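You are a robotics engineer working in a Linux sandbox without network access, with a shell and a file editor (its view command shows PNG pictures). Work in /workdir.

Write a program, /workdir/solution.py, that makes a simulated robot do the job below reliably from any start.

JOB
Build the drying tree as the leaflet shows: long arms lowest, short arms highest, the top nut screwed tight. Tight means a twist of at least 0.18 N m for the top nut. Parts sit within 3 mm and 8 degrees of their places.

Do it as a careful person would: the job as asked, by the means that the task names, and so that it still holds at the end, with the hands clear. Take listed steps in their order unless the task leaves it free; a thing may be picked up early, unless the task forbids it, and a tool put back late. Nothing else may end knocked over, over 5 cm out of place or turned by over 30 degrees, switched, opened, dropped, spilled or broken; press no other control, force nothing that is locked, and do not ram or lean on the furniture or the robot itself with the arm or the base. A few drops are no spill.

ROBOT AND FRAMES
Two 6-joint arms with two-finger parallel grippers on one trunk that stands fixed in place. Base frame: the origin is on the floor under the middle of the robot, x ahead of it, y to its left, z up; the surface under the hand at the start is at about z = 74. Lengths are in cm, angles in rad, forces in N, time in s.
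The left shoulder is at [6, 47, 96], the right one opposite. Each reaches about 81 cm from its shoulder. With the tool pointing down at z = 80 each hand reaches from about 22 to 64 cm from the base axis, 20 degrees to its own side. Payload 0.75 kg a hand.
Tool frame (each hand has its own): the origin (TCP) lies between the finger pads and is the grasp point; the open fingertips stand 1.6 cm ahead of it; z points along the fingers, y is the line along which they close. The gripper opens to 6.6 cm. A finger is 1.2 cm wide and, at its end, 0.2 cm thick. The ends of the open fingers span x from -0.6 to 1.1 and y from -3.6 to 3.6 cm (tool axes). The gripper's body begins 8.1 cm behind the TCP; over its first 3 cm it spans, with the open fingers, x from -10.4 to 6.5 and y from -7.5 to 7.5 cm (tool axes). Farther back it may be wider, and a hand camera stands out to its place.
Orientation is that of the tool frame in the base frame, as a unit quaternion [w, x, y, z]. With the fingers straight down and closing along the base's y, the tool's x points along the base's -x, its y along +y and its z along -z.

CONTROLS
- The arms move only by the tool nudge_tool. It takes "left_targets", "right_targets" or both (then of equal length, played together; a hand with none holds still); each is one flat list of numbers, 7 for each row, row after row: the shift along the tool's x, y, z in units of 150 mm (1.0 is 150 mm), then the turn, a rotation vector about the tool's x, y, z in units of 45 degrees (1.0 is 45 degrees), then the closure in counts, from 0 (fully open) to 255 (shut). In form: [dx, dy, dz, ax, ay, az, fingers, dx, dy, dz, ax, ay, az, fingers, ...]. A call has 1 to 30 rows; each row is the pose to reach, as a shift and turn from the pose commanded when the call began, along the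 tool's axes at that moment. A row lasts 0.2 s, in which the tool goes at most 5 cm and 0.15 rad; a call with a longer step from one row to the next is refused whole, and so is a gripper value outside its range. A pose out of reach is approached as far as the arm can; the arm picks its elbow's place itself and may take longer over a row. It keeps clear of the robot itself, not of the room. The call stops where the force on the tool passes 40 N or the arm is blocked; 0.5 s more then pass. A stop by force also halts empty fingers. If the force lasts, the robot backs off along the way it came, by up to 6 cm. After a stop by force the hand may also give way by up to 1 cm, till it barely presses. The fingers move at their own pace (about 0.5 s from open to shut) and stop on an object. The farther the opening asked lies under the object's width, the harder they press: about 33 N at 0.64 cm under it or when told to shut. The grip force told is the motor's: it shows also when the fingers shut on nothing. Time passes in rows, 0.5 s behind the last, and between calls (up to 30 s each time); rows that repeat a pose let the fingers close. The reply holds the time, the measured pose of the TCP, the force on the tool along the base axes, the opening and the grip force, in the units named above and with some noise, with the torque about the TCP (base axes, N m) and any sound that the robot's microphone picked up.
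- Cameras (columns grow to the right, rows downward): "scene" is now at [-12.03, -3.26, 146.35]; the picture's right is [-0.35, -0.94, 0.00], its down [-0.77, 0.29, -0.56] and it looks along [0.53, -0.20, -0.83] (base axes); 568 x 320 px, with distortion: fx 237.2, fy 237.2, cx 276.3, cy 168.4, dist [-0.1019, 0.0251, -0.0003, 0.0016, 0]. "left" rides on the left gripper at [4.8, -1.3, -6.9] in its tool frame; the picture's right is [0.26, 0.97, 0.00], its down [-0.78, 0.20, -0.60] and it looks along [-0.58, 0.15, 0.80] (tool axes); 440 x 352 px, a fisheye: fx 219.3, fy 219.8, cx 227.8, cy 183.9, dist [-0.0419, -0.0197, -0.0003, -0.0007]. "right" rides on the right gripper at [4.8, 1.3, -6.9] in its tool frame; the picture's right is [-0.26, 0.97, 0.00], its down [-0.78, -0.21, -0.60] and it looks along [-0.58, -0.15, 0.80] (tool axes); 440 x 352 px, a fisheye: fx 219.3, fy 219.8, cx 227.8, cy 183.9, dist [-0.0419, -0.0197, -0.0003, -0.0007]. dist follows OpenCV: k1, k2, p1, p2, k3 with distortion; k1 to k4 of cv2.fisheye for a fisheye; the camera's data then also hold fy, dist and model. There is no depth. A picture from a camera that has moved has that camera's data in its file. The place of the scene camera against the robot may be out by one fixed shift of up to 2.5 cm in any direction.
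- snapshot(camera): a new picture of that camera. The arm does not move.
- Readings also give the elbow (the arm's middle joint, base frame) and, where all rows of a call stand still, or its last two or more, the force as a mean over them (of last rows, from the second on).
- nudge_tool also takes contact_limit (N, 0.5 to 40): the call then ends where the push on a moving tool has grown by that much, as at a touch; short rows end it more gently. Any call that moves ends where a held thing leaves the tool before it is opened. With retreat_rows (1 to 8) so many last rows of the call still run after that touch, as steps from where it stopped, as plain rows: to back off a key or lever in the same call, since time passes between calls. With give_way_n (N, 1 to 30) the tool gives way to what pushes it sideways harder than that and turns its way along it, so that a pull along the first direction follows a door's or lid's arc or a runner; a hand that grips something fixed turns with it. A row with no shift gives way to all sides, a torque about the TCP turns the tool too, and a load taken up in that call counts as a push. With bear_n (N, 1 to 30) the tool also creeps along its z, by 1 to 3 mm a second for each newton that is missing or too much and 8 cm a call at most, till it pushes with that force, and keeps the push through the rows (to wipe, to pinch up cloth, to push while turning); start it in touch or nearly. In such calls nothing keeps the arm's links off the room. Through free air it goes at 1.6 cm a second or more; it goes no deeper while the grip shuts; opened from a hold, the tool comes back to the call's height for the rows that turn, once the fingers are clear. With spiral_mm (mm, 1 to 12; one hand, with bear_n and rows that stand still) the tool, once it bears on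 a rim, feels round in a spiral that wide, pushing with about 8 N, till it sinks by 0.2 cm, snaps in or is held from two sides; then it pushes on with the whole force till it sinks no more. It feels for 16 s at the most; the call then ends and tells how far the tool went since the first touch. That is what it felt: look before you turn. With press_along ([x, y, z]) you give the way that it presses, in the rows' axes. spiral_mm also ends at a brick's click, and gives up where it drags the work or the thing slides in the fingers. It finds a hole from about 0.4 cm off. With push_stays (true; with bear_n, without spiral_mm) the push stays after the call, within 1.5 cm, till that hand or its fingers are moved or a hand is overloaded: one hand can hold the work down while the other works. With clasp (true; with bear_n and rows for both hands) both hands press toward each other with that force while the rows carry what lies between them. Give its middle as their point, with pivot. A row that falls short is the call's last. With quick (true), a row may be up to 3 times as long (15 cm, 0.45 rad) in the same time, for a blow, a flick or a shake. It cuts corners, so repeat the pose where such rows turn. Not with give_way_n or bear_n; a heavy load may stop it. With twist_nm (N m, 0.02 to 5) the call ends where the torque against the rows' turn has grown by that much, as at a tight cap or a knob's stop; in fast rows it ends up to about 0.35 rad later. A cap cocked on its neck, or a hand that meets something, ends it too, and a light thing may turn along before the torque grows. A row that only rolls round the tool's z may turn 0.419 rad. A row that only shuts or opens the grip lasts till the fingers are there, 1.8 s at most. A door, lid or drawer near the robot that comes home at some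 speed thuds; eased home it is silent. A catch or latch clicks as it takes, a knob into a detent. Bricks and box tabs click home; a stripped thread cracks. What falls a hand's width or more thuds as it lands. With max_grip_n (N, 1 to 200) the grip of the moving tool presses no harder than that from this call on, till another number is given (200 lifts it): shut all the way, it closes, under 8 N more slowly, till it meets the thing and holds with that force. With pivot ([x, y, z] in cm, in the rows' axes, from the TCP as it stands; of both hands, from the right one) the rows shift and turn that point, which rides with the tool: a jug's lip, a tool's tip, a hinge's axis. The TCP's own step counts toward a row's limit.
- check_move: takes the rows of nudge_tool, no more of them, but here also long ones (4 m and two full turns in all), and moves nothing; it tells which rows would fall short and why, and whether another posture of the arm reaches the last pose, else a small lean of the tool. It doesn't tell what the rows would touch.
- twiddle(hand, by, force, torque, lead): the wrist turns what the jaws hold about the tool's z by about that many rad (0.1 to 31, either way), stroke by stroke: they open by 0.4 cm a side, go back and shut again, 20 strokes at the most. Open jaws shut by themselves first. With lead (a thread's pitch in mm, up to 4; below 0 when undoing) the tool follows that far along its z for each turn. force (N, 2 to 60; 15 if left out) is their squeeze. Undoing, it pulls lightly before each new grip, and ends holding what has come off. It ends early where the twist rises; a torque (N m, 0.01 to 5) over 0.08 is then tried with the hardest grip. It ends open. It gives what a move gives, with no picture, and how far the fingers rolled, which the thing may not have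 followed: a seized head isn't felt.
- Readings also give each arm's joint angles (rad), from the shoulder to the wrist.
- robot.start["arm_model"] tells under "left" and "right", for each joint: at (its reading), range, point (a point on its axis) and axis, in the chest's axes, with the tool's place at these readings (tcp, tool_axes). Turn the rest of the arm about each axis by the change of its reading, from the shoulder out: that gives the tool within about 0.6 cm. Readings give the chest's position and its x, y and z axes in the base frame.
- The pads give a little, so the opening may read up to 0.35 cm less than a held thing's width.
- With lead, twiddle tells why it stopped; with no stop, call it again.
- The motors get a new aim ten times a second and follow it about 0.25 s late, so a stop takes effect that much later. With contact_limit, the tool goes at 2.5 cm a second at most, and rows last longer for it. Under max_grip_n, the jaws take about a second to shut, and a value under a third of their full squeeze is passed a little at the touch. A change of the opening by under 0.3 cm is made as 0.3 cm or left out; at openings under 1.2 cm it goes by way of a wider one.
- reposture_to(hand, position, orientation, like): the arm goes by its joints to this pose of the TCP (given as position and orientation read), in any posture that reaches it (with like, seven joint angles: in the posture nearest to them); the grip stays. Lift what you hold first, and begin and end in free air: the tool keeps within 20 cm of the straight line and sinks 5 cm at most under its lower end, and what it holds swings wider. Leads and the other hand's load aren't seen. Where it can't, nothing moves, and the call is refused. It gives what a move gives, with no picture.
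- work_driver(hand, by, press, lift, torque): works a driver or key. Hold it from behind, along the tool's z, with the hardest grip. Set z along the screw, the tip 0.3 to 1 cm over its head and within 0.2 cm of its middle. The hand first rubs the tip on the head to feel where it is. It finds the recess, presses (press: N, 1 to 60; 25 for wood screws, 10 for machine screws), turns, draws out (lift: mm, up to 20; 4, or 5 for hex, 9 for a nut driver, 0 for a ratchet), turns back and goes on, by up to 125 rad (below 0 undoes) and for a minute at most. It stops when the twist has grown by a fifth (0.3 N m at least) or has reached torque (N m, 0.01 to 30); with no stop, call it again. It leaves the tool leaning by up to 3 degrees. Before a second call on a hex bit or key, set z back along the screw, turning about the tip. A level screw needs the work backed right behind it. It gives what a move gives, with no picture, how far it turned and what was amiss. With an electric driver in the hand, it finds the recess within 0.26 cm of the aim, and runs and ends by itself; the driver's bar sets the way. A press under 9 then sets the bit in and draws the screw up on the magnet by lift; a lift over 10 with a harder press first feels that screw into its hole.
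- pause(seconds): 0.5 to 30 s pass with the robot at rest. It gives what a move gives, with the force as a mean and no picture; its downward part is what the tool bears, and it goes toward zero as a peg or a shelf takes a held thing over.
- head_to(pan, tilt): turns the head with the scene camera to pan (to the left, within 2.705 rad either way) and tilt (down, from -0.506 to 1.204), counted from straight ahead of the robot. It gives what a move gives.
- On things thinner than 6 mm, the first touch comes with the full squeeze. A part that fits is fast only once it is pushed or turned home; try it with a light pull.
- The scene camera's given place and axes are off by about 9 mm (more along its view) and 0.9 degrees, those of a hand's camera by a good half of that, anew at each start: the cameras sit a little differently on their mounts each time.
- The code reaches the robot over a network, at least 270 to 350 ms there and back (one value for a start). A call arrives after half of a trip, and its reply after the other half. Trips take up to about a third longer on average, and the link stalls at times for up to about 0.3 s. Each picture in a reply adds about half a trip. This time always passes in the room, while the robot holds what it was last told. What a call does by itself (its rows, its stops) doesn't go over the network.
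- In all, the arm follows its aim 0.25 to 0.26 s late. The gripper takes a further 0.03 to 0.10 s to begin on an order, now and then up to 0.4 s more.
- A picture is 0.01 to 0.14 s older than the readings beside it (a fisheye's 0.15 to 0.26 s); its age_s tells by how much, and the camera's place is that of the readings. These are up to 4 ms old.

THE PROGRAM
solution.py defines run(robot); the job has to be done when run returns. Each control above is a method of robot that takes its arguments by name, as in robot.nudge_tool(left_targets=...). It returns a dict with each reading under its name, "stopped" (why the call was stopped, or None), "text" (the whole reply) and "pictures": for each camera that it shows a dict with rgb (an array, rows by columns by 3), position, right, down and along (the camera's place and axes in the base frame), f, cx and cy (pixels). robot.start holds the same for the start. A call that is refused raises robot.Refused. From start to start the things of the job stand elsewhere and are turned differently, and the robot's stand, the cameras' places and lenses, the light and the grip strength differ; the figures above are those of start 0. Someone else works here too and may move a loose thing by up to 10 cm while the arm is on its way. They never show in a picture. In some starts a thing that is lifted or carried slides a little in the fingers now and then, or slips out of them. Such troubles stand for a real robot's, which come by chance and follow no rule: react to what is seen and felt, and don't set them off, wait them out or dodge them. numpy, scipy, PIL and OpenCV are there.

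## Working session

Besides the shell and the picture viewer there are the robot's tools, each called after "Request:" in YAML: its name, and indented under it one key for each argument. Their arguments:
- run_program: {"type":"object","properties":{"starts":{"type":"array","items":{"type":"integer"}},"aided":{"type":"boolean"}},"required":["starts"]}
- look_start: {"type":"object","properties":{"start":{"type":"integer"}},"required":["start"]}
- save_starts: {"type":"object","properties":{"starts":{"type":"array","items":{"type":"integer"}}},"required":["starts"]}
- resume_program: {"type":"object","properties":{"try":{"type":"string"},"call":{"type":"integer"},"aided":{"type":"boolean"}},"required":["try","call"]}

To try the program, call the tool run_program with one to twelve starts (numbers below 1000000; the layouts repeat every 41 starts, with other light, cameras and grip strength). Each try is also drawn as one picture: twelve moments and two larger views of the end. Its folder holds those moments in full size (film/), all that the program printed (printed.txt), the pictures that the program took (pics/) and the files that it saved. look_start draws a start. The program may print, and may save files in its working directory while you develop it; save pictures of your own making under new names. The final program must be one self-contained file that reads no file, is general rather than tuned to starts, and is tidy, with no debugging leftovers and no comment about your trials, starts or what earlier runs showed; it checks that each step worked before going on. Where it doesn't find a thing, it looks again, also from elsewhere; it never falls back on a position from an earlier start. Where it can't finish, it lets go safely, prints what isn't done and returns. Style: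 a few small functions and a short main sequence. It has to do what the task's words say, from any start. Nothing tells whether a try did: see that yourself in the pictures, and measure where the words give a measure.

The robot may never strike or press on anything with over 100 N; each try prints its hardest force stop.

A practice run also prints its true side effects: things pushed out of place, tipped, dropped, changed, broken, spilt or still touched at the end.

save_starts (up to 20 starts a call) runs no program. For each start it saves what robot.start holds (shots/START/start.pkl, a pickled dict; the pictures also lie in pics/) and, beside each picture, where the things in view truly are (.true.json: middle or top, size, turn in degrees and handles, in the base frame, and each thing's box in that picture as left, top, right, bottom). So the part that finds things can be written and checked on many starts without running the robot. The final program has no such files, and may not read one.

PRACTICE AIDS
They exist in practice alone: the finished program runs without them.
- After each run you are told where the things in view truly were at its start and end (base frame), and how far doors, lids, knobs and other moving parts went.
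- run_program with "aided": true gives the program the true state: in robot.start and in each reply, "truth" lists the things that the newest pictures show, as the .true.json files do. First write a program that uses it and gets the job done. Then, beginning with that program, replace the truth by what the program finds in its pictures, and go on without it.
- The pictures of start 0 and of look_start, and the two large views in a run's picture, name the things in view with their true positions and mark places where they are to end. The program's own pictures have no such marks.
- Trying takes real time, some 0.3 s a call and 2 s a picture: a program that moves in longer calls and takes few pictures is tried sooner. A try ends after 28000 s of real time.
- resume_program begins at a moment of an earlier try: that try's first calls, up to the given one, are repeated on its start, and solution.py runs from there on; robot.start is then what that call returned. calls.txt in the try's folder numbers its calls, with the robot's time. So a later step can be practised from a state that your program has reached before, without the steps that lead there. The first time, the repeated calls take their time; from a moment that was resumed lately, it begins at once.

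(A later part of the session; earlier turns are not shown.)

Request:
run_program:
  starts: [0,1,2,3,4,5,6,17]
  aided: true

```text
start 0: the program ran to its end; ended at 200 s after 91 calls; force stops 0; side effects: none; picture: runs/031_start0/film.png
truly, at the start (base frame, cm): drying tree foot middle [45.8, -5.0, 76.9], turned -90.0 degrees; drip dish middle [57.0, 22.9, 74.8], turned -93.0 degrees; post middle [59.6, -22.0, 80.1], turned -96.0 degrees; hub middle [67.0, -38.2, 75.0], turned -105.0 degrees; long arm middle [36.4, 16.6, 76.5], turned 7.0 degrees; long arm middle [32.0, -18.9, 74.6], turned 179.0 degrees; long arm middle [35.9, 20.2, 76.5], turned 7.0 degrees; long arm middle [38.6, -29.9, 76.5], turned 6.0 degrees; post middle [55.8, -29.9, 80.1], turned -59.0 degrees; hub middle [61.9, -52.6, 75.0], turned -2.0 degrees; medium arm middle [32.3, 7.1, 74.6], turned 21.0 degrees; medium arm middle [37.5, -33.6, 76.5], turned 6.0 degrees; medium arm middle [46.0, 29.7, 74.6], turned 37.0 degrees; medium arm middle [37.9, -37.2, 76.5], turned 6.0 degrees; threaded top post middle [64.1, -25.9, 79.5], turned -83.0 degrees; hub middle [37.9, -56.2, 75.0], turned -5.0 degrees
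truly, at the end (base frame, cm): drying tree foot middle [45.8, -5.0, 76.9], turned -90.0 degrees; drip dish middle [57.0, 22.9, 74.8], turned -93.0 degrees; post middle [59.6, -22.0, 80.1], turned -96.0 degrees; hub middle [67.0, -38.2, 75.0], turned -105.0 degrees; long arm middle [36.4, 16.6, 76.5], turned 7.0 degrees; long arm middle [32.0, -18.9, 74.6], turned 179.0 degrees; long arm middle [35.9, 20.2, 76.5], turned 7.0 degrees; long arm middle [38.6, -29.9, 76.5], turned 6.0 degrees; post middle [55.8, -29.9, 80.1], turned -59.0 degrees; hub middle [61.9, -52.6, 75.0], turned -2.0 degrees; medium arm middle [32.3, 7.1, 74.6], turned 21.0 degrees; medium arm middle [37.5, -33.6, 76.5], turned 6.0 degrees; medium arm middle [46.0, 29.7, 74.6], turned 37.0 degrees; medium arm middle [37.9, -37.2, 76.5], turned 6.0 degrees; threaded top post middle [64.1, -25.9, 79.5], turned -83.0 degrees; hub middle [37.9, -56.2, 75.0], turned -5.0 degrees
[91] surveyed 21 {} pics 38
[91] end; real 300 s, cpu 59 s, 291 MB

start 1: the program ran to its end; ended at 206 s after 92 calls; force stops 0; side effects: none; picture: runs/031_start1/film.png
truly, at the start (base frame, cm): drying tree foot middle [41.1, -0.9, 76.9], turned 80.0 degrees; drip dish middle [58.4, 19.5, 74.8], turned -90.0 degrees; post middle [51.1, -22.4, 80.1], turned -66.0 degrees; hub middle [62.2, 3.8, 75.0], turned 80.0 degrees; long arm middle [35.4, -19.7, 74.6], turned -2.0 degrees; long arm middle [33.2, -26.7, 76.5], turned 0.0 degrees; long arm middle [34.4, 19.6, 76.5], turned 3.0 degrees; long arm middle [33.2, -30.3, 76.5], turned 0.0 degrees; post middle [62.8, -20.5, 80.1], turned -95.0 degrees; hub middle [75.2, -33.7, 75.0], turned 117.0 degrees; medium arm middle [32.7, 23.1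, 76.5], turned 3.0 degrees; medium arm middle [35.7, -51.8, 74.6], turned 6.0 degrees; medium arm middle [49.1, 34.5, 74.6], turned 137.0 degrees; medium arm middle [31.6, -37.5, 76.5], turned 0.0 degrees; threaded top post middle [60.1, -37.1, 79.5], turned -55.0 degrees; hub middle [49.0, -34.6, 75.0], turned -27.0 degrees
truly, at the end (base frame, cm): drying tree foot middle [41.1, -0.9, 76.9], turned 80.0 degrees; drip dish middle [58.4, 19.5, 74.8], turned -90.0 degrees; post middle [51.1, -22.4, 80.1], turned -66.0 degrees; hub middle [62.2, 3.8, 75.0], turned 80.0 degrees; long arm middle [35.4, -19.7, 74.6], turned -2.0 degrees; long arm middle [33.2, -26.7, 76.5], turned 0.0 degrees; long arm middle [34.4, 19.6, 76.5], turned 3.0 degrees; long arm middle [33.2, -30.3, 76.5], turned 0.0 degrees; post middle [62.8, -20.5, 80.1], turned -95.0 degrees; hub middle [75.2, -33.7, 75.0], turned 117.0 degrees; medium arm middle [32.7, 23.1, 76.5], turned 3.0 degrees; medium arm middle [35.7, -51.8, 74.6], turned 6.0 degrees; medium arm middle [49.1, 34.5, 74.6], turned 137.0 degrees; medium arm middle [31.6, -37.5, 76.5], turned 0.0 degrees; threaded top post middle [60.1, -37.1, 79.5], turned -55.0 degrees; hub middle [49.0, -34.6, 75.0], turned -27.0 degrees
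[92] surveyed 21 {} pics 38
[92] end; real 298 s, cpu 58 s, 291 MB

start 2: the program ran to its end; ended at 204 s after 90 calls; force stops 0; side effects: none; picture: runs/031_start2/film.png
truly, at the start (base frame, cm): drying tree foot middle [42.4, -10.4, 76.9], turned -88.0 degrees; drip dish middle [53.9, 17.5, 74.8], turned 70.0 degrees; post middle [51.4, -28.2, 80.1], turned -100.0 degrees; hub middle [57.6, -20.2, 75.0], turned -131.0 degrees; long arm middle [28.6, 5.0, 74.8], turned -31.0 degrees; long arm middle [30.1, -28.4, 76.5], turned -6.0 degrees; long arm middle [28.4, 12.4, 76.5], turned -29.0 degrees; long arm middle [29.7, -32.0, 76.5], turned -6.0 degrees; post middle [45.2, -28.6, 80.1], turned -104.0 degrees; hub middle [25.6, -61.9, 75.0], turned -78.0 degrees; medium arm middle [26.5, -3.6, 74.6], turned -56.0 degrees; medium arm middle [27.8, -35.4, 76.5], turned -6.0 degrees; medium arm middle [30.6, 19.5, 76.5], turned -29.0 degrees; medium arm middle [27.5, -39.0, 76.5], turned -6.0 degrees; threaded top post middle [55.1, -43.1, 79.5], turned -89.0 degrees; hub middle [47.1, -40.4, 75.0], turned -131.0 degrees
truly, at the end (base frame, cm): drying tree foot middle [42.4, -10.4, 76.9], turned -88.0 degrees; drip dish middle [53.9, 17.5, 74.8], turned 70.0 degrees; post middle [51.4, -28.2, 80.1], turned -100.0 degrees; hub middle [57.6, -20.2, 75.0], turned -131.0 degrees; long arm middle [28.6, 5.0, 74.8], turned -31.0 degrees; long arm middle [30.1, -28.4, 76.5], turned -6.0 degrees; long arm middle [28.4, 12.4, 76.5], turned -29.0 degrees; long arm middle [29.7, -32.0, 76.5], turned -6.0 degrees; post middle [45.2, -28.6, 80.1], turned -104.0 degrees; hub middle [25.6, -61.9, 75.0], turned -78.0 degrees; medium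 arm middle [26.5, -3.6, 74.6], turned -56.0 degrees; medium arm middle [27.8, -35.4, 76.5], turned -6.0 degrees; medium arm middle [30.6, 19.5, 76.5], turned -29.0 degrees; medium arm middle [27.5, -39.0, 76.5], turned -6.0 degrees; threaded top post middle [55.1, -43.1, 79.5], turned -89.0 degrees; hub middle [47.1, -40.4, 75.0], turned -131.0 degrees
[90] surveyed 21 {} pics 38
[90] end; real 312 s, cpu 65 s, 292 MB

start 3: the program ran to its end; ended at 203 s after 91 calls; force stops 0; side effects: none; picture: runs/031_start3/film.png
truly, at the start (base frame, cm): drying tree foot middle [50.7, -0.3, 76.9], turned 95.0 degrees; drip dish middle [51.2, 25.9, 74.8], turned 169.0 degrees; post middle [59.3, -13.1, 80.1], turned -101.0 degrees; hub middle [27.0, -9.6, 75.0], turned -139.0 degrees; long arm middle [23.2, 5.2, 75.5], turned -92.0 degrees; long arm middle [30.9, -23.0, 76.5], turned -7.0 degrees; long arm middle [30.1, 6.2, 74.6], turned -21.0 degrees; long arm middle [30.5, -26.6, 76.5], turned -7.0 degrees; post middle [48.0, -24.1, 80.1], turned -59.0 degrees; hub middle [43.0, -14.7, 75.0], turned 14.0 degrees; medium arm middle [31.1, 28.2, 76.5], turned -2.0 degrees; medium arm middle [28.6, -29.9, 76.5], turned -7.0 degrees; medium arm middle [31.2, 31.8, 76.5], turned -2.0 degrees; medium arm middle [28.1, -33.5, 76.5], turned -7.0 degrees; threaded top post middle [43.7, -33.0, 79.5], turned -82.0 degrees; hub middle [63.5, -34.4, 75.0], turned 41.0 degrees
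truly, at the end (base frame, cm): drying tree foot middle [50.7, -0.3, 76.9], turned 95.0 degrees; drip dish middle [51.2, 25.9, 74.8], turned 169.0 degrees; post middle [59.3, -13.1, 80.1], turned -101.0 degrees; hub middle [27.0, -9.6, 75.0], turned -139.0 degrees; long arm middle [23.2, 5.2, 75.5], turned -92.0 degrees; long arm middle [30.9, -23.0, 76.5], turned -7.0 degrees; long arm middle [30.1, 6.2, 74.6], turned -21.0 degrees; long arm middle [30.5, -26.6, 76.5], turned -7.0 degrees; post middle [48.0, -24.1, 80.1], turned -59.0 degrees; hub middle [43.0, -14.7, 75.0], turned 14.0 degrees; medium arm middle [31.1, 28.2, 76.5], turned -2.0 degrees; medium arm middle [28.6, -29.9, 76.5], turned -7.0 degrees; medium arm middle [31.2, 31.8, 76.5], turned -2.0 degrees; medium arm middle [28.1, -33.5, 76.5], turned -7.0 degrees; threaded top post middle [43.7, -33.0, 79.5], turned -82.0 degrees; hub middle [63.5, -34.4, 75.0], turned 41.0 degrees
[91] surveyed 21 {} pics 38
[91] end; real 327 s, cpu 74 s, 292 MB

start 4: the program ran to its end; ended at 217 s after 92 calls; force stops 0; side effects: none; picture: runs/031_start4/film.png
truly, at the start (base frame, cm): drying tree foot middle [50.0, 11.9, 76.9], turned 99.0 degrees; drip dish middle [52.3, 42.3, 74.8], turned -74.0 degrees; post middle [53.5, -10.3, 80.1], turned -79.0 degrees; hub middle [46.5, -12.4, 75.0], turned 166.0 degrees; long arm middle [28.7, 25.0, 74.6], turned -19.0 degrees; long arm middle [30.5, -10.4, 76.5], turned 0.0 degrees; long arm middle [31.5, 35.6, 76.5], turned 0.0 degrees; long arm middle [30.5, -14.0, 76.5], turned 0.0 degrees; post middle [62.7, -10.6, 80.1], turned -124.0 degrees; hub middle [27.8, 3.0, 75.0], turned 94.0 degrees; medium arm middle [30.0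, 39.2, 76.5], turned 0.0 degrees; medium arm middle [45.5, -33.4, 74.6], turned -91.0 degrees; medium arm middle [30.0, 42.8, 76.5], turned 0.0 degrees; medium arm middle [42.9, -18.6, 74.6], turned -15.0 degrees; threaded top post middle [54.3, -24.1, 79.5], turned -86.0 degrees; hub middle [26.9, -35.7, 75.0], turned -67.0 degrees
truly, at the end (base frame, cm): drying tree foot middle [50.0, 11.9, 76.9], turned 99.0 degrees; drip dish middle [52.3, 42.3, 74.8], turned -74.0 degrees; post middle [53.5, -10.3, 80.1], turned -79.0 degrees; hub middle [46.5, -12.4, 75.0], turned 166.0 degrees; long arm middle [28.7, 25.0, 74.6], turned -19.0 degrees; long arm middle [30.5, -10.4, 76.5], turned 0.0 degrees; long arm middle [31.5, 35.6, 76.5], turned 0.0 degrees; long arm middle [30.5, -14.0, 76.5], turned 0.0 degrees; post middle [62.7, -10.6, 80.1], turned -124.0 degrees; hub middle [27.8, 3.0, 75.0], turned 94.0 degrees; medium arm middle [30.0, 39.2, 76.5], turned 0.0 degrees; medium arm middle [45.5, -33.4, 74.6], turned -91.0 degrees; medium arm middle [30.0, 42.8, 76.5], turned 0.0 degrees; medium arm middle [42.9, -18.6, 74.6], turned -15.0 degrees; threaded top post middle [54.3, -24.1, 79.5], turned -86.0 degrees; hub middle [26.9, -35.7, 75.0], turned -67.0 degrees
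[92] surveyed 21 {} pics 38
[92] end; real 301 s, cpu 57 s, 291 MB

start 5: the program ran to its end; ended at 206 s after 91 calls; force stops 0; side effects: none; picture: runs/031_start5/film.png
truly, at the start (base frame, cm): drying tree foot middle [38.0, -6.8, 76.9], turned 73.0 degrees; drip dish middle [51.0, 14.2, 74.8], turned 70.0 degrees; post middle [48.3, -28.5, 80.1], turned -85.0 degrees; hub middle [56.0, -7.2, 75.0], turned -59.0 degrees; long arm middle [30.3, 15.2, 76.5], turned -17.0 degrees; long arm middle [31.4, -23.6, 76.5], turned -6.0 degrees; long arm middle [31.4, 18.6, 76.5], turned -17.0 degrees; long arm middle [31.0, -27.2, 76.5], turned -6.0 degrees; post middle [60.2, -18.7, 80.1], turned -66.0 degrees; hub middle [70.6, -32.8, 75.0], turned -61.0 degrees; medium arm middle [31.0, 22.5, 76.5], turned -17.0 degrees; medium arm middle [29.1, -30.6, 76.5], turned -6.0 degrees; medium arm middle [32.1, 26.0, 76.5], turned -17.0 degrees; medium arm middle [28.7, -34.2, 76.5], turned -6.0 degrees; threaded top post middle [44.6, -23.1, 79.5], turned -53.0 degrees; hub middle [49.4, -38.1, 75.0], turned 153.0 degrees
truly, at the end (base frame, cm): drying tree foot middle [38.0, -6.8, 76.9], turned 73.0 degrees; drip dish middle [51.0, 14.2, 74.8], turned 70.0 degrees; post middle [48.3, -28.5, 80.1], turned -85.0 degrees; hub middle [56.0, -7.2, 75.0], turned -59.0 degrees; long arm middle [30.3, 15.2, 76.5], turned -17.0 degrees; long arm middle [31.4, -23.6, 76.5], turned -6.0 degrees; long arm middle [31.4, 18.6, 76.5], turned -17.0 degrees; long arm middle [31.0, -27.2, 76.5], turned -6.0 degrees; post middle [60.2, -18.7, 80.1], turned -66.0 degrees; hub middle [70.6, -32.8, 75.0], turned -61.0 degrees; medium arm middle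 [31.0, 22.5, 76.5], turned -17.0 degrees; medium arm middle [29.1, -30.6, 76.5], turned -6.0 degrees; medium arm middle [32.1, 26.0, 76.5], turned -17.0 degrees; medium arm middle [28.7, -34.2, 76.5], turned -6.0 degrees; threaded top post middle [44.6, -23.1, 79.5], turned -53.0 degrees; hub middle [49.4, -38.1, 75.0], turned 153.0 degrees
[91] surveyed 21 {} pics 38
[91] end; real 315 s, cpu 68 s, 292 MB

start 6: the program ran to its end; ended at 204 s after 91 calls; force stops 0; side effects: none; picture: runs/031_start6/film.png
truly, at the start (base frame, cm): drying tree foot middle [33.4, -5.3, 76.9], turned 153.0 degrees; drip dish middle [50.0, 22.5, 74.8], turned 92.0 degrees; post middle [59.5, -18.0, 80.1], turned -88.0 degrees; hub middle [55.5, -38.3, 75.0], turned -162.0 degrees; long arm middle [28.1, 12.7, 74.6], turned 3.0 degrees; long arm middle [32.4, -20.1, 76.5], turned -3.0 degrees; long arm middle [31.5, 25.6, 76.5], turned 0.0 degrees; long arm middle [32.2, -23.7, 76.5], turned -3.0 degrees; post middle [56.8, -29.1, 80.1], turned -111.0 degrees; hub middle [45.0, -34.4, 75.0], turned 2.0 degrees; medium arm middle [30.0, 29.2, 76.5], turned 0.0 degrees; medium arm middle [30.5, -27.2, 76.5], turned -3.0 degrees; medium arm middle [35.0, 54.2, 74.6], turned -47.0 degrees; medium arm middle [30.3, -30.8, 76.5], turned -3.0 degrees; threaded top post middle [65.1, -30.1, 79.5], turned -100.0 degrees; hub middle [29.0, -48.7, 75.0], turned 149.0 degrees
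truly, at the end (base frame, cm): drying tree foot middle [33.4, -5.3, 76.9], turned 153.0 degrees; drip dish middle [50.0, 22.5, 74.8], turned 92.0 degrees; post middle [59.5, -18.0, 80.1], turned -88.0 degrees; hub middle [55.5, -38.3, 75.0], turned -162.0 degrees; long arm middle [28.1, 12.7, 74.6], turned 3.0 degrees; long arm middle [32.4, -20.1, 76.5], turned -3.0 degrees; long arm middle [31.5, 25.6, 76.5], turned 0.0 degrees; long arm middle [32.2, -23.7, 76.5], turned -3.0 degrees; post middle [56.8, -29.1, 80.1], turned -111.0 degrees; hub middle [45.0, -34.4, 75.0], turned 2.0 degrees; medium arm middle [30.0, 29.2, 76.5], turned 0.0 degrees; medium arm middle [30.5, -27.2, 76.5], turned -3.0 degrees; medium arm middle [35.0, 54.2, 74.6], turned -47.0 degrees; medium arm middle [30.3, -30.8, 76.5], turned -3.0 degrees; threaded top post middle [65.1, -30.1, 79.5], turned -100.0 degrees; hub middle [29.0, -48.7, 75.0], turned 149.0 degrees
[91] surveyed 21 {} pics 38
[91] end; real 301 s, cpu 59 s, 293 MB

start 17: the program ran to its end; ended at 195 s after 91 calls; force stops 0; side effects: none; picture: runs/031_start17/film.png
truly, at the start (base frame, cm): drying tree foot middle [50.3, 6.7, 76.9], turned -90.0 degrees; drip dish middle [55.8, 30.4, 74.8], turned -84.0 degrees; post middle [52.9, -14.3, 80.1], turned -112.0 degrees; hub middle [63.8, -39.1, 75.0], turned -174.0 degrees; long arm middle [33.7, 29.8, 76.5], turned 0.0 degrees; long arm middle [38.8, -17.6, 76.5], turned -3.0 degrees; long arm middle [33.6, 33.4, 76.5], turned 0.0 degrees; long arm middle [29.0, -10.9, 74.6], turned 15.0 degrees; post middle [59.4, -16.5, 80.1], turned -81.0 degrees; hub middle [70.2, -27.2, 75.0], turned -147.0 degrees; medium arm middle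 [32.1, 36.9, 76.5], turned 0.0 degrees; medium arm middle [32.7, -0.8, 74.6], turned 69.0 degrees; medium arm middle [32.1, 40.5, 76.5], turned 0.0 degrees; medium arm middle [46.5, -18.4, 74.6], turned -92.0 degrees; threaded top post middle [66.2, -14.3, 79.5], turned -117.0 degrees; hub middle [48.1, -34.8, 75.0], turned -67.0 degrees
truly, at the end (base frame, cm): drying tree foot middle [50.3, 6.7, 76.9], turned -90.0 degrees; drip dish middle [55.8, 30.4, 74.8], turned -84.0 degrees; post middle [52.9, -14.3, 80.1], turned -112.0 degrees; hub middle [63.8, -39.1, 75.0], turned -174.0 degrees; long arm middle [33.7, 29.8, 76.5], turned 0.0 degrees; long arm middle [38.8, -17.6, 76.5], turned -3.0 degrees; long arm middle [33.6, 33.4, 76.5], turned 0.0 degrees; long arm middle [29.0, -10.9, 74.6], turned 15.0 degrees; post middle [59.4, -16.5, 80.1], turned -81.0 degrees; hub middle [70.2, -27.2, 75.0], turned -147.0 degrees; medium arm middle [32.1, 36.9, 76.5], turned 0.0 degrees; medium arm middle [32.7, -0.8, 74.6], turned 69.0 degrees; medium arm middle [32.1, 40.5, 76.5], turned 0.0 degrees; medium arm middle [46.5, -18.4, 74.6], turned -92.0 degrees; threaded top post middle [66.2, -14.3, 79.5], turned -117.0 degrees; hub middle [48.1, -34.8, 75.0], turned -67.0 degrees
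[91] surveyed 21 {} pics 38
[91] end; real 255 s, cpu 51 s, 291 MB
```

```bash
cd /workdir; ls; ls src dev; wc -l src/*.py dev/*.py; cat dev/build.sh
```

```text
__pycache__
dev
pics
runs
shots
solution.py
src
start0
tmp
dev:
base0.py
build.sh
c1.py
c2.py
c3.py
c4.py
c5.py
c6.py
c7.py
c8.py
c9.py
det.py
dims.py
e1.py
e2.py
e3.py
e4.py
e5.py
e6.py
fake.py
j1.py
j2.py
j3.py
lib.py
logbot.py
mont.py
t0.py
t1.py
t2.py
vis0.py

src:
p1_geometry.py
p2_shapes.py
p3_vision.py
p4_hand.py
p5_calibrate.py
p6_find.py
p7_scene.py
p8a_grips.py
p8b_handling.py
p8c_planning.py
p9_main.py
   136 src/p1_geometry.py
   117 src/p2_shapes.py
   213 src/p3_vision.py
   172 src/p4_hand.py
    86 src/p5_calibrate.py
   169 src/p6_find.py
   260 src/p7_scene.py
   111 src/p8a_grips.py
   234 src/p8b_handling.py
   253 src/p8c_planning.py
    90 src/p9_main.py
    78 dev/base0.py
    18 dev/c1.py
    16 dev/c2.py
    26 dev/c3.py
    31 dev/c4.py
    19 dev/c5.py
    63 dev/c6.py
    24 dev/c7.py
    25 dev/c8.py
    35 dev/c9.py
    21 dev/det.py
    57 dev/dims.py
    12 dev/e1.py
    36 dev/e2.py
    37 dev/e3.py
    35 dev/e4.py
    17 dev/e5.py
     6 dev/e6.py
    16 dev/fake.py
    17 dev/j1.py
     8 dev/j2.py
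    15 dev/j3.py
    58 dev/lib.py
    43 dev/logbot.py
    25 dev/mont.py
    18 dev/t0.py
    13 dev/t1.py
     5 dev/t2.py
   132 dev/vis0.py
  2747 total
#!/bin/bash
# dev/build.sh            -> final solution ; dev/build.sh dev/x.py -> src + dev logger + scripts (their run() wins)
cd /workdir
if [ -z "$1" ]; then cat src/p*.py > solution.py; else cat src/p*.py dev/logbot.py "$@" > solution.py; fi
python3 -m py_compile solution.py && wc -l solution.py
```

```bash
cd /workdir; cat src/p1_geometry.py src/p2_shapes.py
```

```text
"""Builds the drying tree: foot, dish, three storeys (post, hub, four arms) and the top nut.

Lengths are in cm and angles in rad. A pose is a 4x4 matrix in the base frame. Every part is found
by fitting its edges in the hand cameras' pictures; every move is checked against all known parts.
"""
import itertools
from collections import Counter
from contextlib import suppress
from copy import copy
from functools import cache, cached_property

import cv2
import numpy as np
from scipy import ndimage
from scipy.linalg import block_diag
from scipy.optimize import least_squares
from scipy.spatial.distance import cdist

TABLE = 74.0


class Trouble(Exception):
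    """A step did not work."""


class NoWay(Trouble):
    """A move was not begun, as things stand in its way."""


class Lost(Trouble):
    """A part is not where it was thought to be."""

    def __init__(self, part, why):
        super().__init__(f"the {part.kind} {why}")
        self.part = part


# ------------------------------------------------------------------ poses and the arms' geometry

def pose(place=(0, 0, 0), turn=(0, 0, 0)):
    """The pose with this place and this rotation (a vector or a matrix)."""
    T = np.eye(4)
    T[:3, 3] = place
    T[:3, :3] = turn if np.ndim(turn) == 2 else cv2.Rodrigues(np.array(turn, float))[0]
    return T


def spin(axis, angle):
    """A turn about the x (0), y (1) or z (2) axis."""
    T, i, j = np.eye(4), (axis + 1) % 3, (axis + 2) % 3
    T[i, i] = T[j, j] = np.cos(angle)
    T[j, i] = np.sin(angle)
    T[i, j] = -T[j, i]
    return T


def inverse(T):
    return pose(-T[:3, :3].T @ T[:3, 3], T[:3, :3].T)


def carry(T, points):
    return np.asarray(points, float) @ T[:3, :3].T + T[:3, 3]


def screw(T):
    """A pose as six numbers: its place and its rotation vector."""
    return np.r_[T[:3, 3], cv2.Rodrigues(T[:3, :3].copy())[0].ravel()]


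def unscrew(x):
    return pose(x[:3], x[3:6])


def gap(A, B):
    """The shift and the turn, along the base axes, that lead from pose A to pose B."""
    return screw(pose(B[:3, 3] - A[:3, 3], B[:3, :3] @ A[:3, :3].T))


def raised(T, height):
    return pose((0, 0, height)) @ T


def length(v):
    return np.linalg.norm(v, axis=-1)


def unit(v):
    return v / (length(v)[..., None] + 1e-12)


DOWN = spin(1, np.pi)
MIRROR = {"right": np.eye(4), "left": np.diag([1.0, -1, 1, 1])}
SHOULDER, UPPER_ARM, FOREARM, HAND = pose((6, -47, 96)), pose((6, 0, 30)), pose((0, 0, 30)), pose((0, 0, 20))
JOINT_LOW = np.array([-1.6, -1.2, 0.53, -2.7, 0.3, -2.95])
JOINT_HIGH = np.array([2.2, 1.17, 2.9, 2.7, 2.1, 2.95])


def links(side, q):
    """The poses of the elbow, the wrist and the tool at the joint angles q."""
    elbow = SHOULDER @ spin(2, q[0]) @ spin(1, q[1]) @ UPPER_ARM
    wrist = elbow @ spin(1, q[2]) @ FOREARM
    tool = wrist @ spin(2, q[3]) @ spin(1, q[4]) @ spin(2, q[5]) @ HAND
    return [MIRROR[side] @ T @ MIRROR[side] for T in (elbow, wrist, tool)]


def tool_at(side, q):
    return links(side, q)[2]


def joints_for(side, T):
    """The joint angles for a tool pose; the arm is left stretched where the pose is too far."""
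    T = MIRROR[side] @ T @ MIRROR[side]
    wrist = T[:3, 3] - HAND[2, 3] * T[:3, 2] - SHOULDER[:3, 3]
    upper, fore, crank = length(UPPER_ARM[:3, 3]), FOREARM[2, 3], np.arctan2(UPPER_ARM[0, 3], UPPER_ARM[2, 3])
    bend = np.arccos(np.clip((wrist @ wrist - upper ** 2 - fore ** 2) / (2 * upper * fore), -1, 1))
    waist = np.arctan2(wrist[1], wrist[0])
    lean = np.arctan2(length(wrist[:2]), wrist[2]) - np.arctan2(fore * np.sin(bend), upper + fore * np.cos(bend))
    M = (spin(2, waist) @ spin(1, lean + bend)).T @ T
    return np.array([waist, lean - crank, bend + crank, np.arctan2(M[1, 2], M[0, 2]),
                     np.arccos(np.clip(M[2, 2], -1, 1)), np.arctan2(M[2, 1], -M[2, 0])])


def joint_room(q):
    """How far the joints are from their nearest limit; below zero the posture is out of reach."""
    return min((q - JOINT_LOW).min(), (JOINT_HIGH - q).min())


def jacobian(side, q, held=np.eye(4)):
    """How a pose that rides with the tool moves with each joint (6 x 6, base axes)."""
    T = tool_at(side, q) @ held
    return np.array([gap(T, tool_at(side, q + step) @ held) for step in np.eye(6) * 1e-4]).T / 1e-4


def looking(place, heading, pitch=0.0, roll=0.0):
    """A downward tool pose whose camera faces the heading; pitch lifts its gaze."""
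    return pose(place) @ spin(2, heading) @ spin(1, -pitch) @ spin(0, roll) @ DOWN


# ------------------------------------------------------------------ the shapes of the parts

def ring(radius, corners=32):
    angles = (np.arange(corners) + 0.5) * 2 * np.pi / corners
    return np.c_[np.cos(angles), np.sin(angles)] * radius / np.cos(np.pi / corners)


def square(long, wide=None, middle=(0, 0)):
    return np.array([[1, 1], [-1, 1], [-1, -1], [1, -1]]) * [long / 2, (wide or long) / 2] + middle


def layer(height, outline):
    return np.c_[outline, np.full(len(outline), height)]


UP = np.array([0.0, 0, 1])
SLABS = np.array([spin(2, k * np.pi / 8)[:3, 0] for k in range(8)] + [UP])


class Shape:
    """Convex solids, each a stack of (height, outline), and the rims of hollows in the first one.

    A solid's bulk is where its slabs cross. Its edges are sampled: place, direction and the two faces.
    """

    def __init__(self, colour, solids, hollows=(), turns=4):
        self.colour, self.turns = colour, turns
        solids = [[layer(*level) for level in solid] for solid in solids]
        spans = [np.vstack(solid) @ SLABS.T for solid in solids]
        self.low, self.high = np.array([s.min(0) for s in spans]), np.array([s.max(0) for s in spans])
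        edges = [(*edge, k) for k, solid in enumerate(solids) for edge in self.edges_of(solid)]
        for rim in (layer(*hollow) for hollow in hollows):
            edges += [(a, b, UP, unit(np.cross(UP, b - a)), False, 0) for a, b in zip(rim, np.roll(rim, -1, 0))]
        samples = [(a + (b - a) * (i + 0.5) / n, unit(b - a), *rest) for a, b, *rest in edges
                   for n in [max(1, round(length(b - a) / 0.25))] for i in range(n)]
        self.points, self.along, self.face, self.next_face, self.rounded, self.solid = map(np.array, zip(*samples))
        self.middle = (self.points.min(0) + self.points.max(0)) / 2
        self.skin = self.points[np.unique(np.round(self.points / 0.9), axis=0, return_index=True)[1]]

    @staticmethod
    def edges_of(layers):
        sides = [unit(np.cross(np.roll(a, -1, 0) - a, b - a)) for a, b in zip(layers, layers[1:])]
        caps = np.tile(UP, (len(layers[0]), 1))
        for corners, below, above in zip(layers, [-caps] + sides, sides + [caps]):
            yield from zip(corners, np.roll(corners, -1, 0), below, above, itertools.repeat(False))
        for a, b, side in zip(layers, layers[1:], sides):
            yield from zip(a, b, np.roll(side, 1, 0), side, itertools.repeat(len(a) > 8))


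def column(outline, bottom, top):
    return [(bottom, outline), (top, outline)]


def arm_shape(long):
    """Its origin is where the peg leaves the bar; the bar runs along x. Rounded edges look a little slimmer."""
    return Shape("wood", [column(square(long - 0.08, 1.12, (long / 2 - 0.6, 0)), 0.04, 1.16),
                          [(-1.8, square(0.55))] + column(square(0.9), -1.55, 0.04),
                          column(square(0.92, 0.88, (long - 1.1, 0)), 1.16, 2.07)], turns=1)


HOLES = [spin(2, k * np.pi / 2) @ pose((2.06, 0, 2.0)) for k in range(4)]
SHAPES = {
    "foot": Shape("dark", [column(ring(8, 64), 0, 0.9) + [(1.2, ring(7.7, 64))], column(ring(1.3), 1.2, 3.0), column(square(1.2), 3.0, 5.8)]),
    "dish": Shape("green", [[(0, ring(6.6, 64)), (1.4, ring(7.1, 64))]],
                  [(1.4, ring(6.4, 64)), (1.7, ring(1.8)), (1.7, ring(1.35))], turns=0),
    "post": Shape("pale", [column(ring(1.3), 0, 7.5), column(square(1.2), 7.5, 12.3)]),
    "top post": Shape("metal", [column(ring(1.3), 0, 7.5), column(square(1.16), 7.5, 9.55), column(ring(0.4, 16), 9.55, 10.9)]),
    "hub": Shape("green", [column(ring(2.95, 8), 0, 2.0)],
                 [(2.0, square(1.24))] + [(2.0, square(0.93, 0.93, hole[:2, 3])) for hole in HOLES]),
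    "nut": Shape("green", [column(ring(1.15), 0, 1.95), column(ring(1.7), 1.95, 3.15) + [(3.7, ring(1.2))]], turns=0),
    "long arm": arm_shape(18.6), "medium arm": arm_shape(15.6), "short arm": arm_shape(12.6),
}
ARMS = ["long arm", "medium arm", "short arm"]
ORDER = ["foot", "dish", "post", "hub", *["long arm"] * 4, "post", "hub", *["medium arm"] * 4,
         "top post", "hub", *["short arm"] * 4, "nut"]


class Part:
    def __init__(self, kind, T):
        self.kind, self.shape, self.T = kind, SHAPES[kind], T

    @property
    def middle(self):
        return carry(self.T, self.shape.middle)

    @property
    def skin(self):
        return carry(self.T, self.shape.skin)


class Bulk:
    """The space that some parts take up."""

    def __init__(self, parts):
        self.axes, self.low, self.high = np.zeros((0, 9, 3)), np.zeros((0, 9)), np.zeros((0, 9))
        for part in parts:
            axes = SLABS @ part.T[:3, :3].T
            self.axes = np.r_[self.axes, [axes] * len(part.shape.low)]
            self.low = np.r_[self.low, part.shape.low + axes @ part.T[:3, 3]]
            self.high = np.r_[self.high, part.shape.high + axes @ part.T[:3, 3]]

    def across(self, points):
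        return (points @ self.axes.reshape(-1, 3).T).reshape(len(points), *self.low.shape)

    def distance(self, points):
        """How far at least each point is from the nearest solid; below zero it is inside."""
        at = self.across(points)
        return np.maximum(self.low - at, at - self.high).max(2).min(1, initial=99)

    def hides(self, points, eye, margin):
        """Which solid, grown by the margin, stands between which point and the eye."""
        at = self.across(points)
        way = self.across(eye[None]) - at + 1e-9
        first, second = (self.low - margin - at) / way, (self.high + margin - at) / way
        return np.minimum(first, second).max(2).clip(0) < np.maximum(first, second).min(2).clip(None, 1)
```

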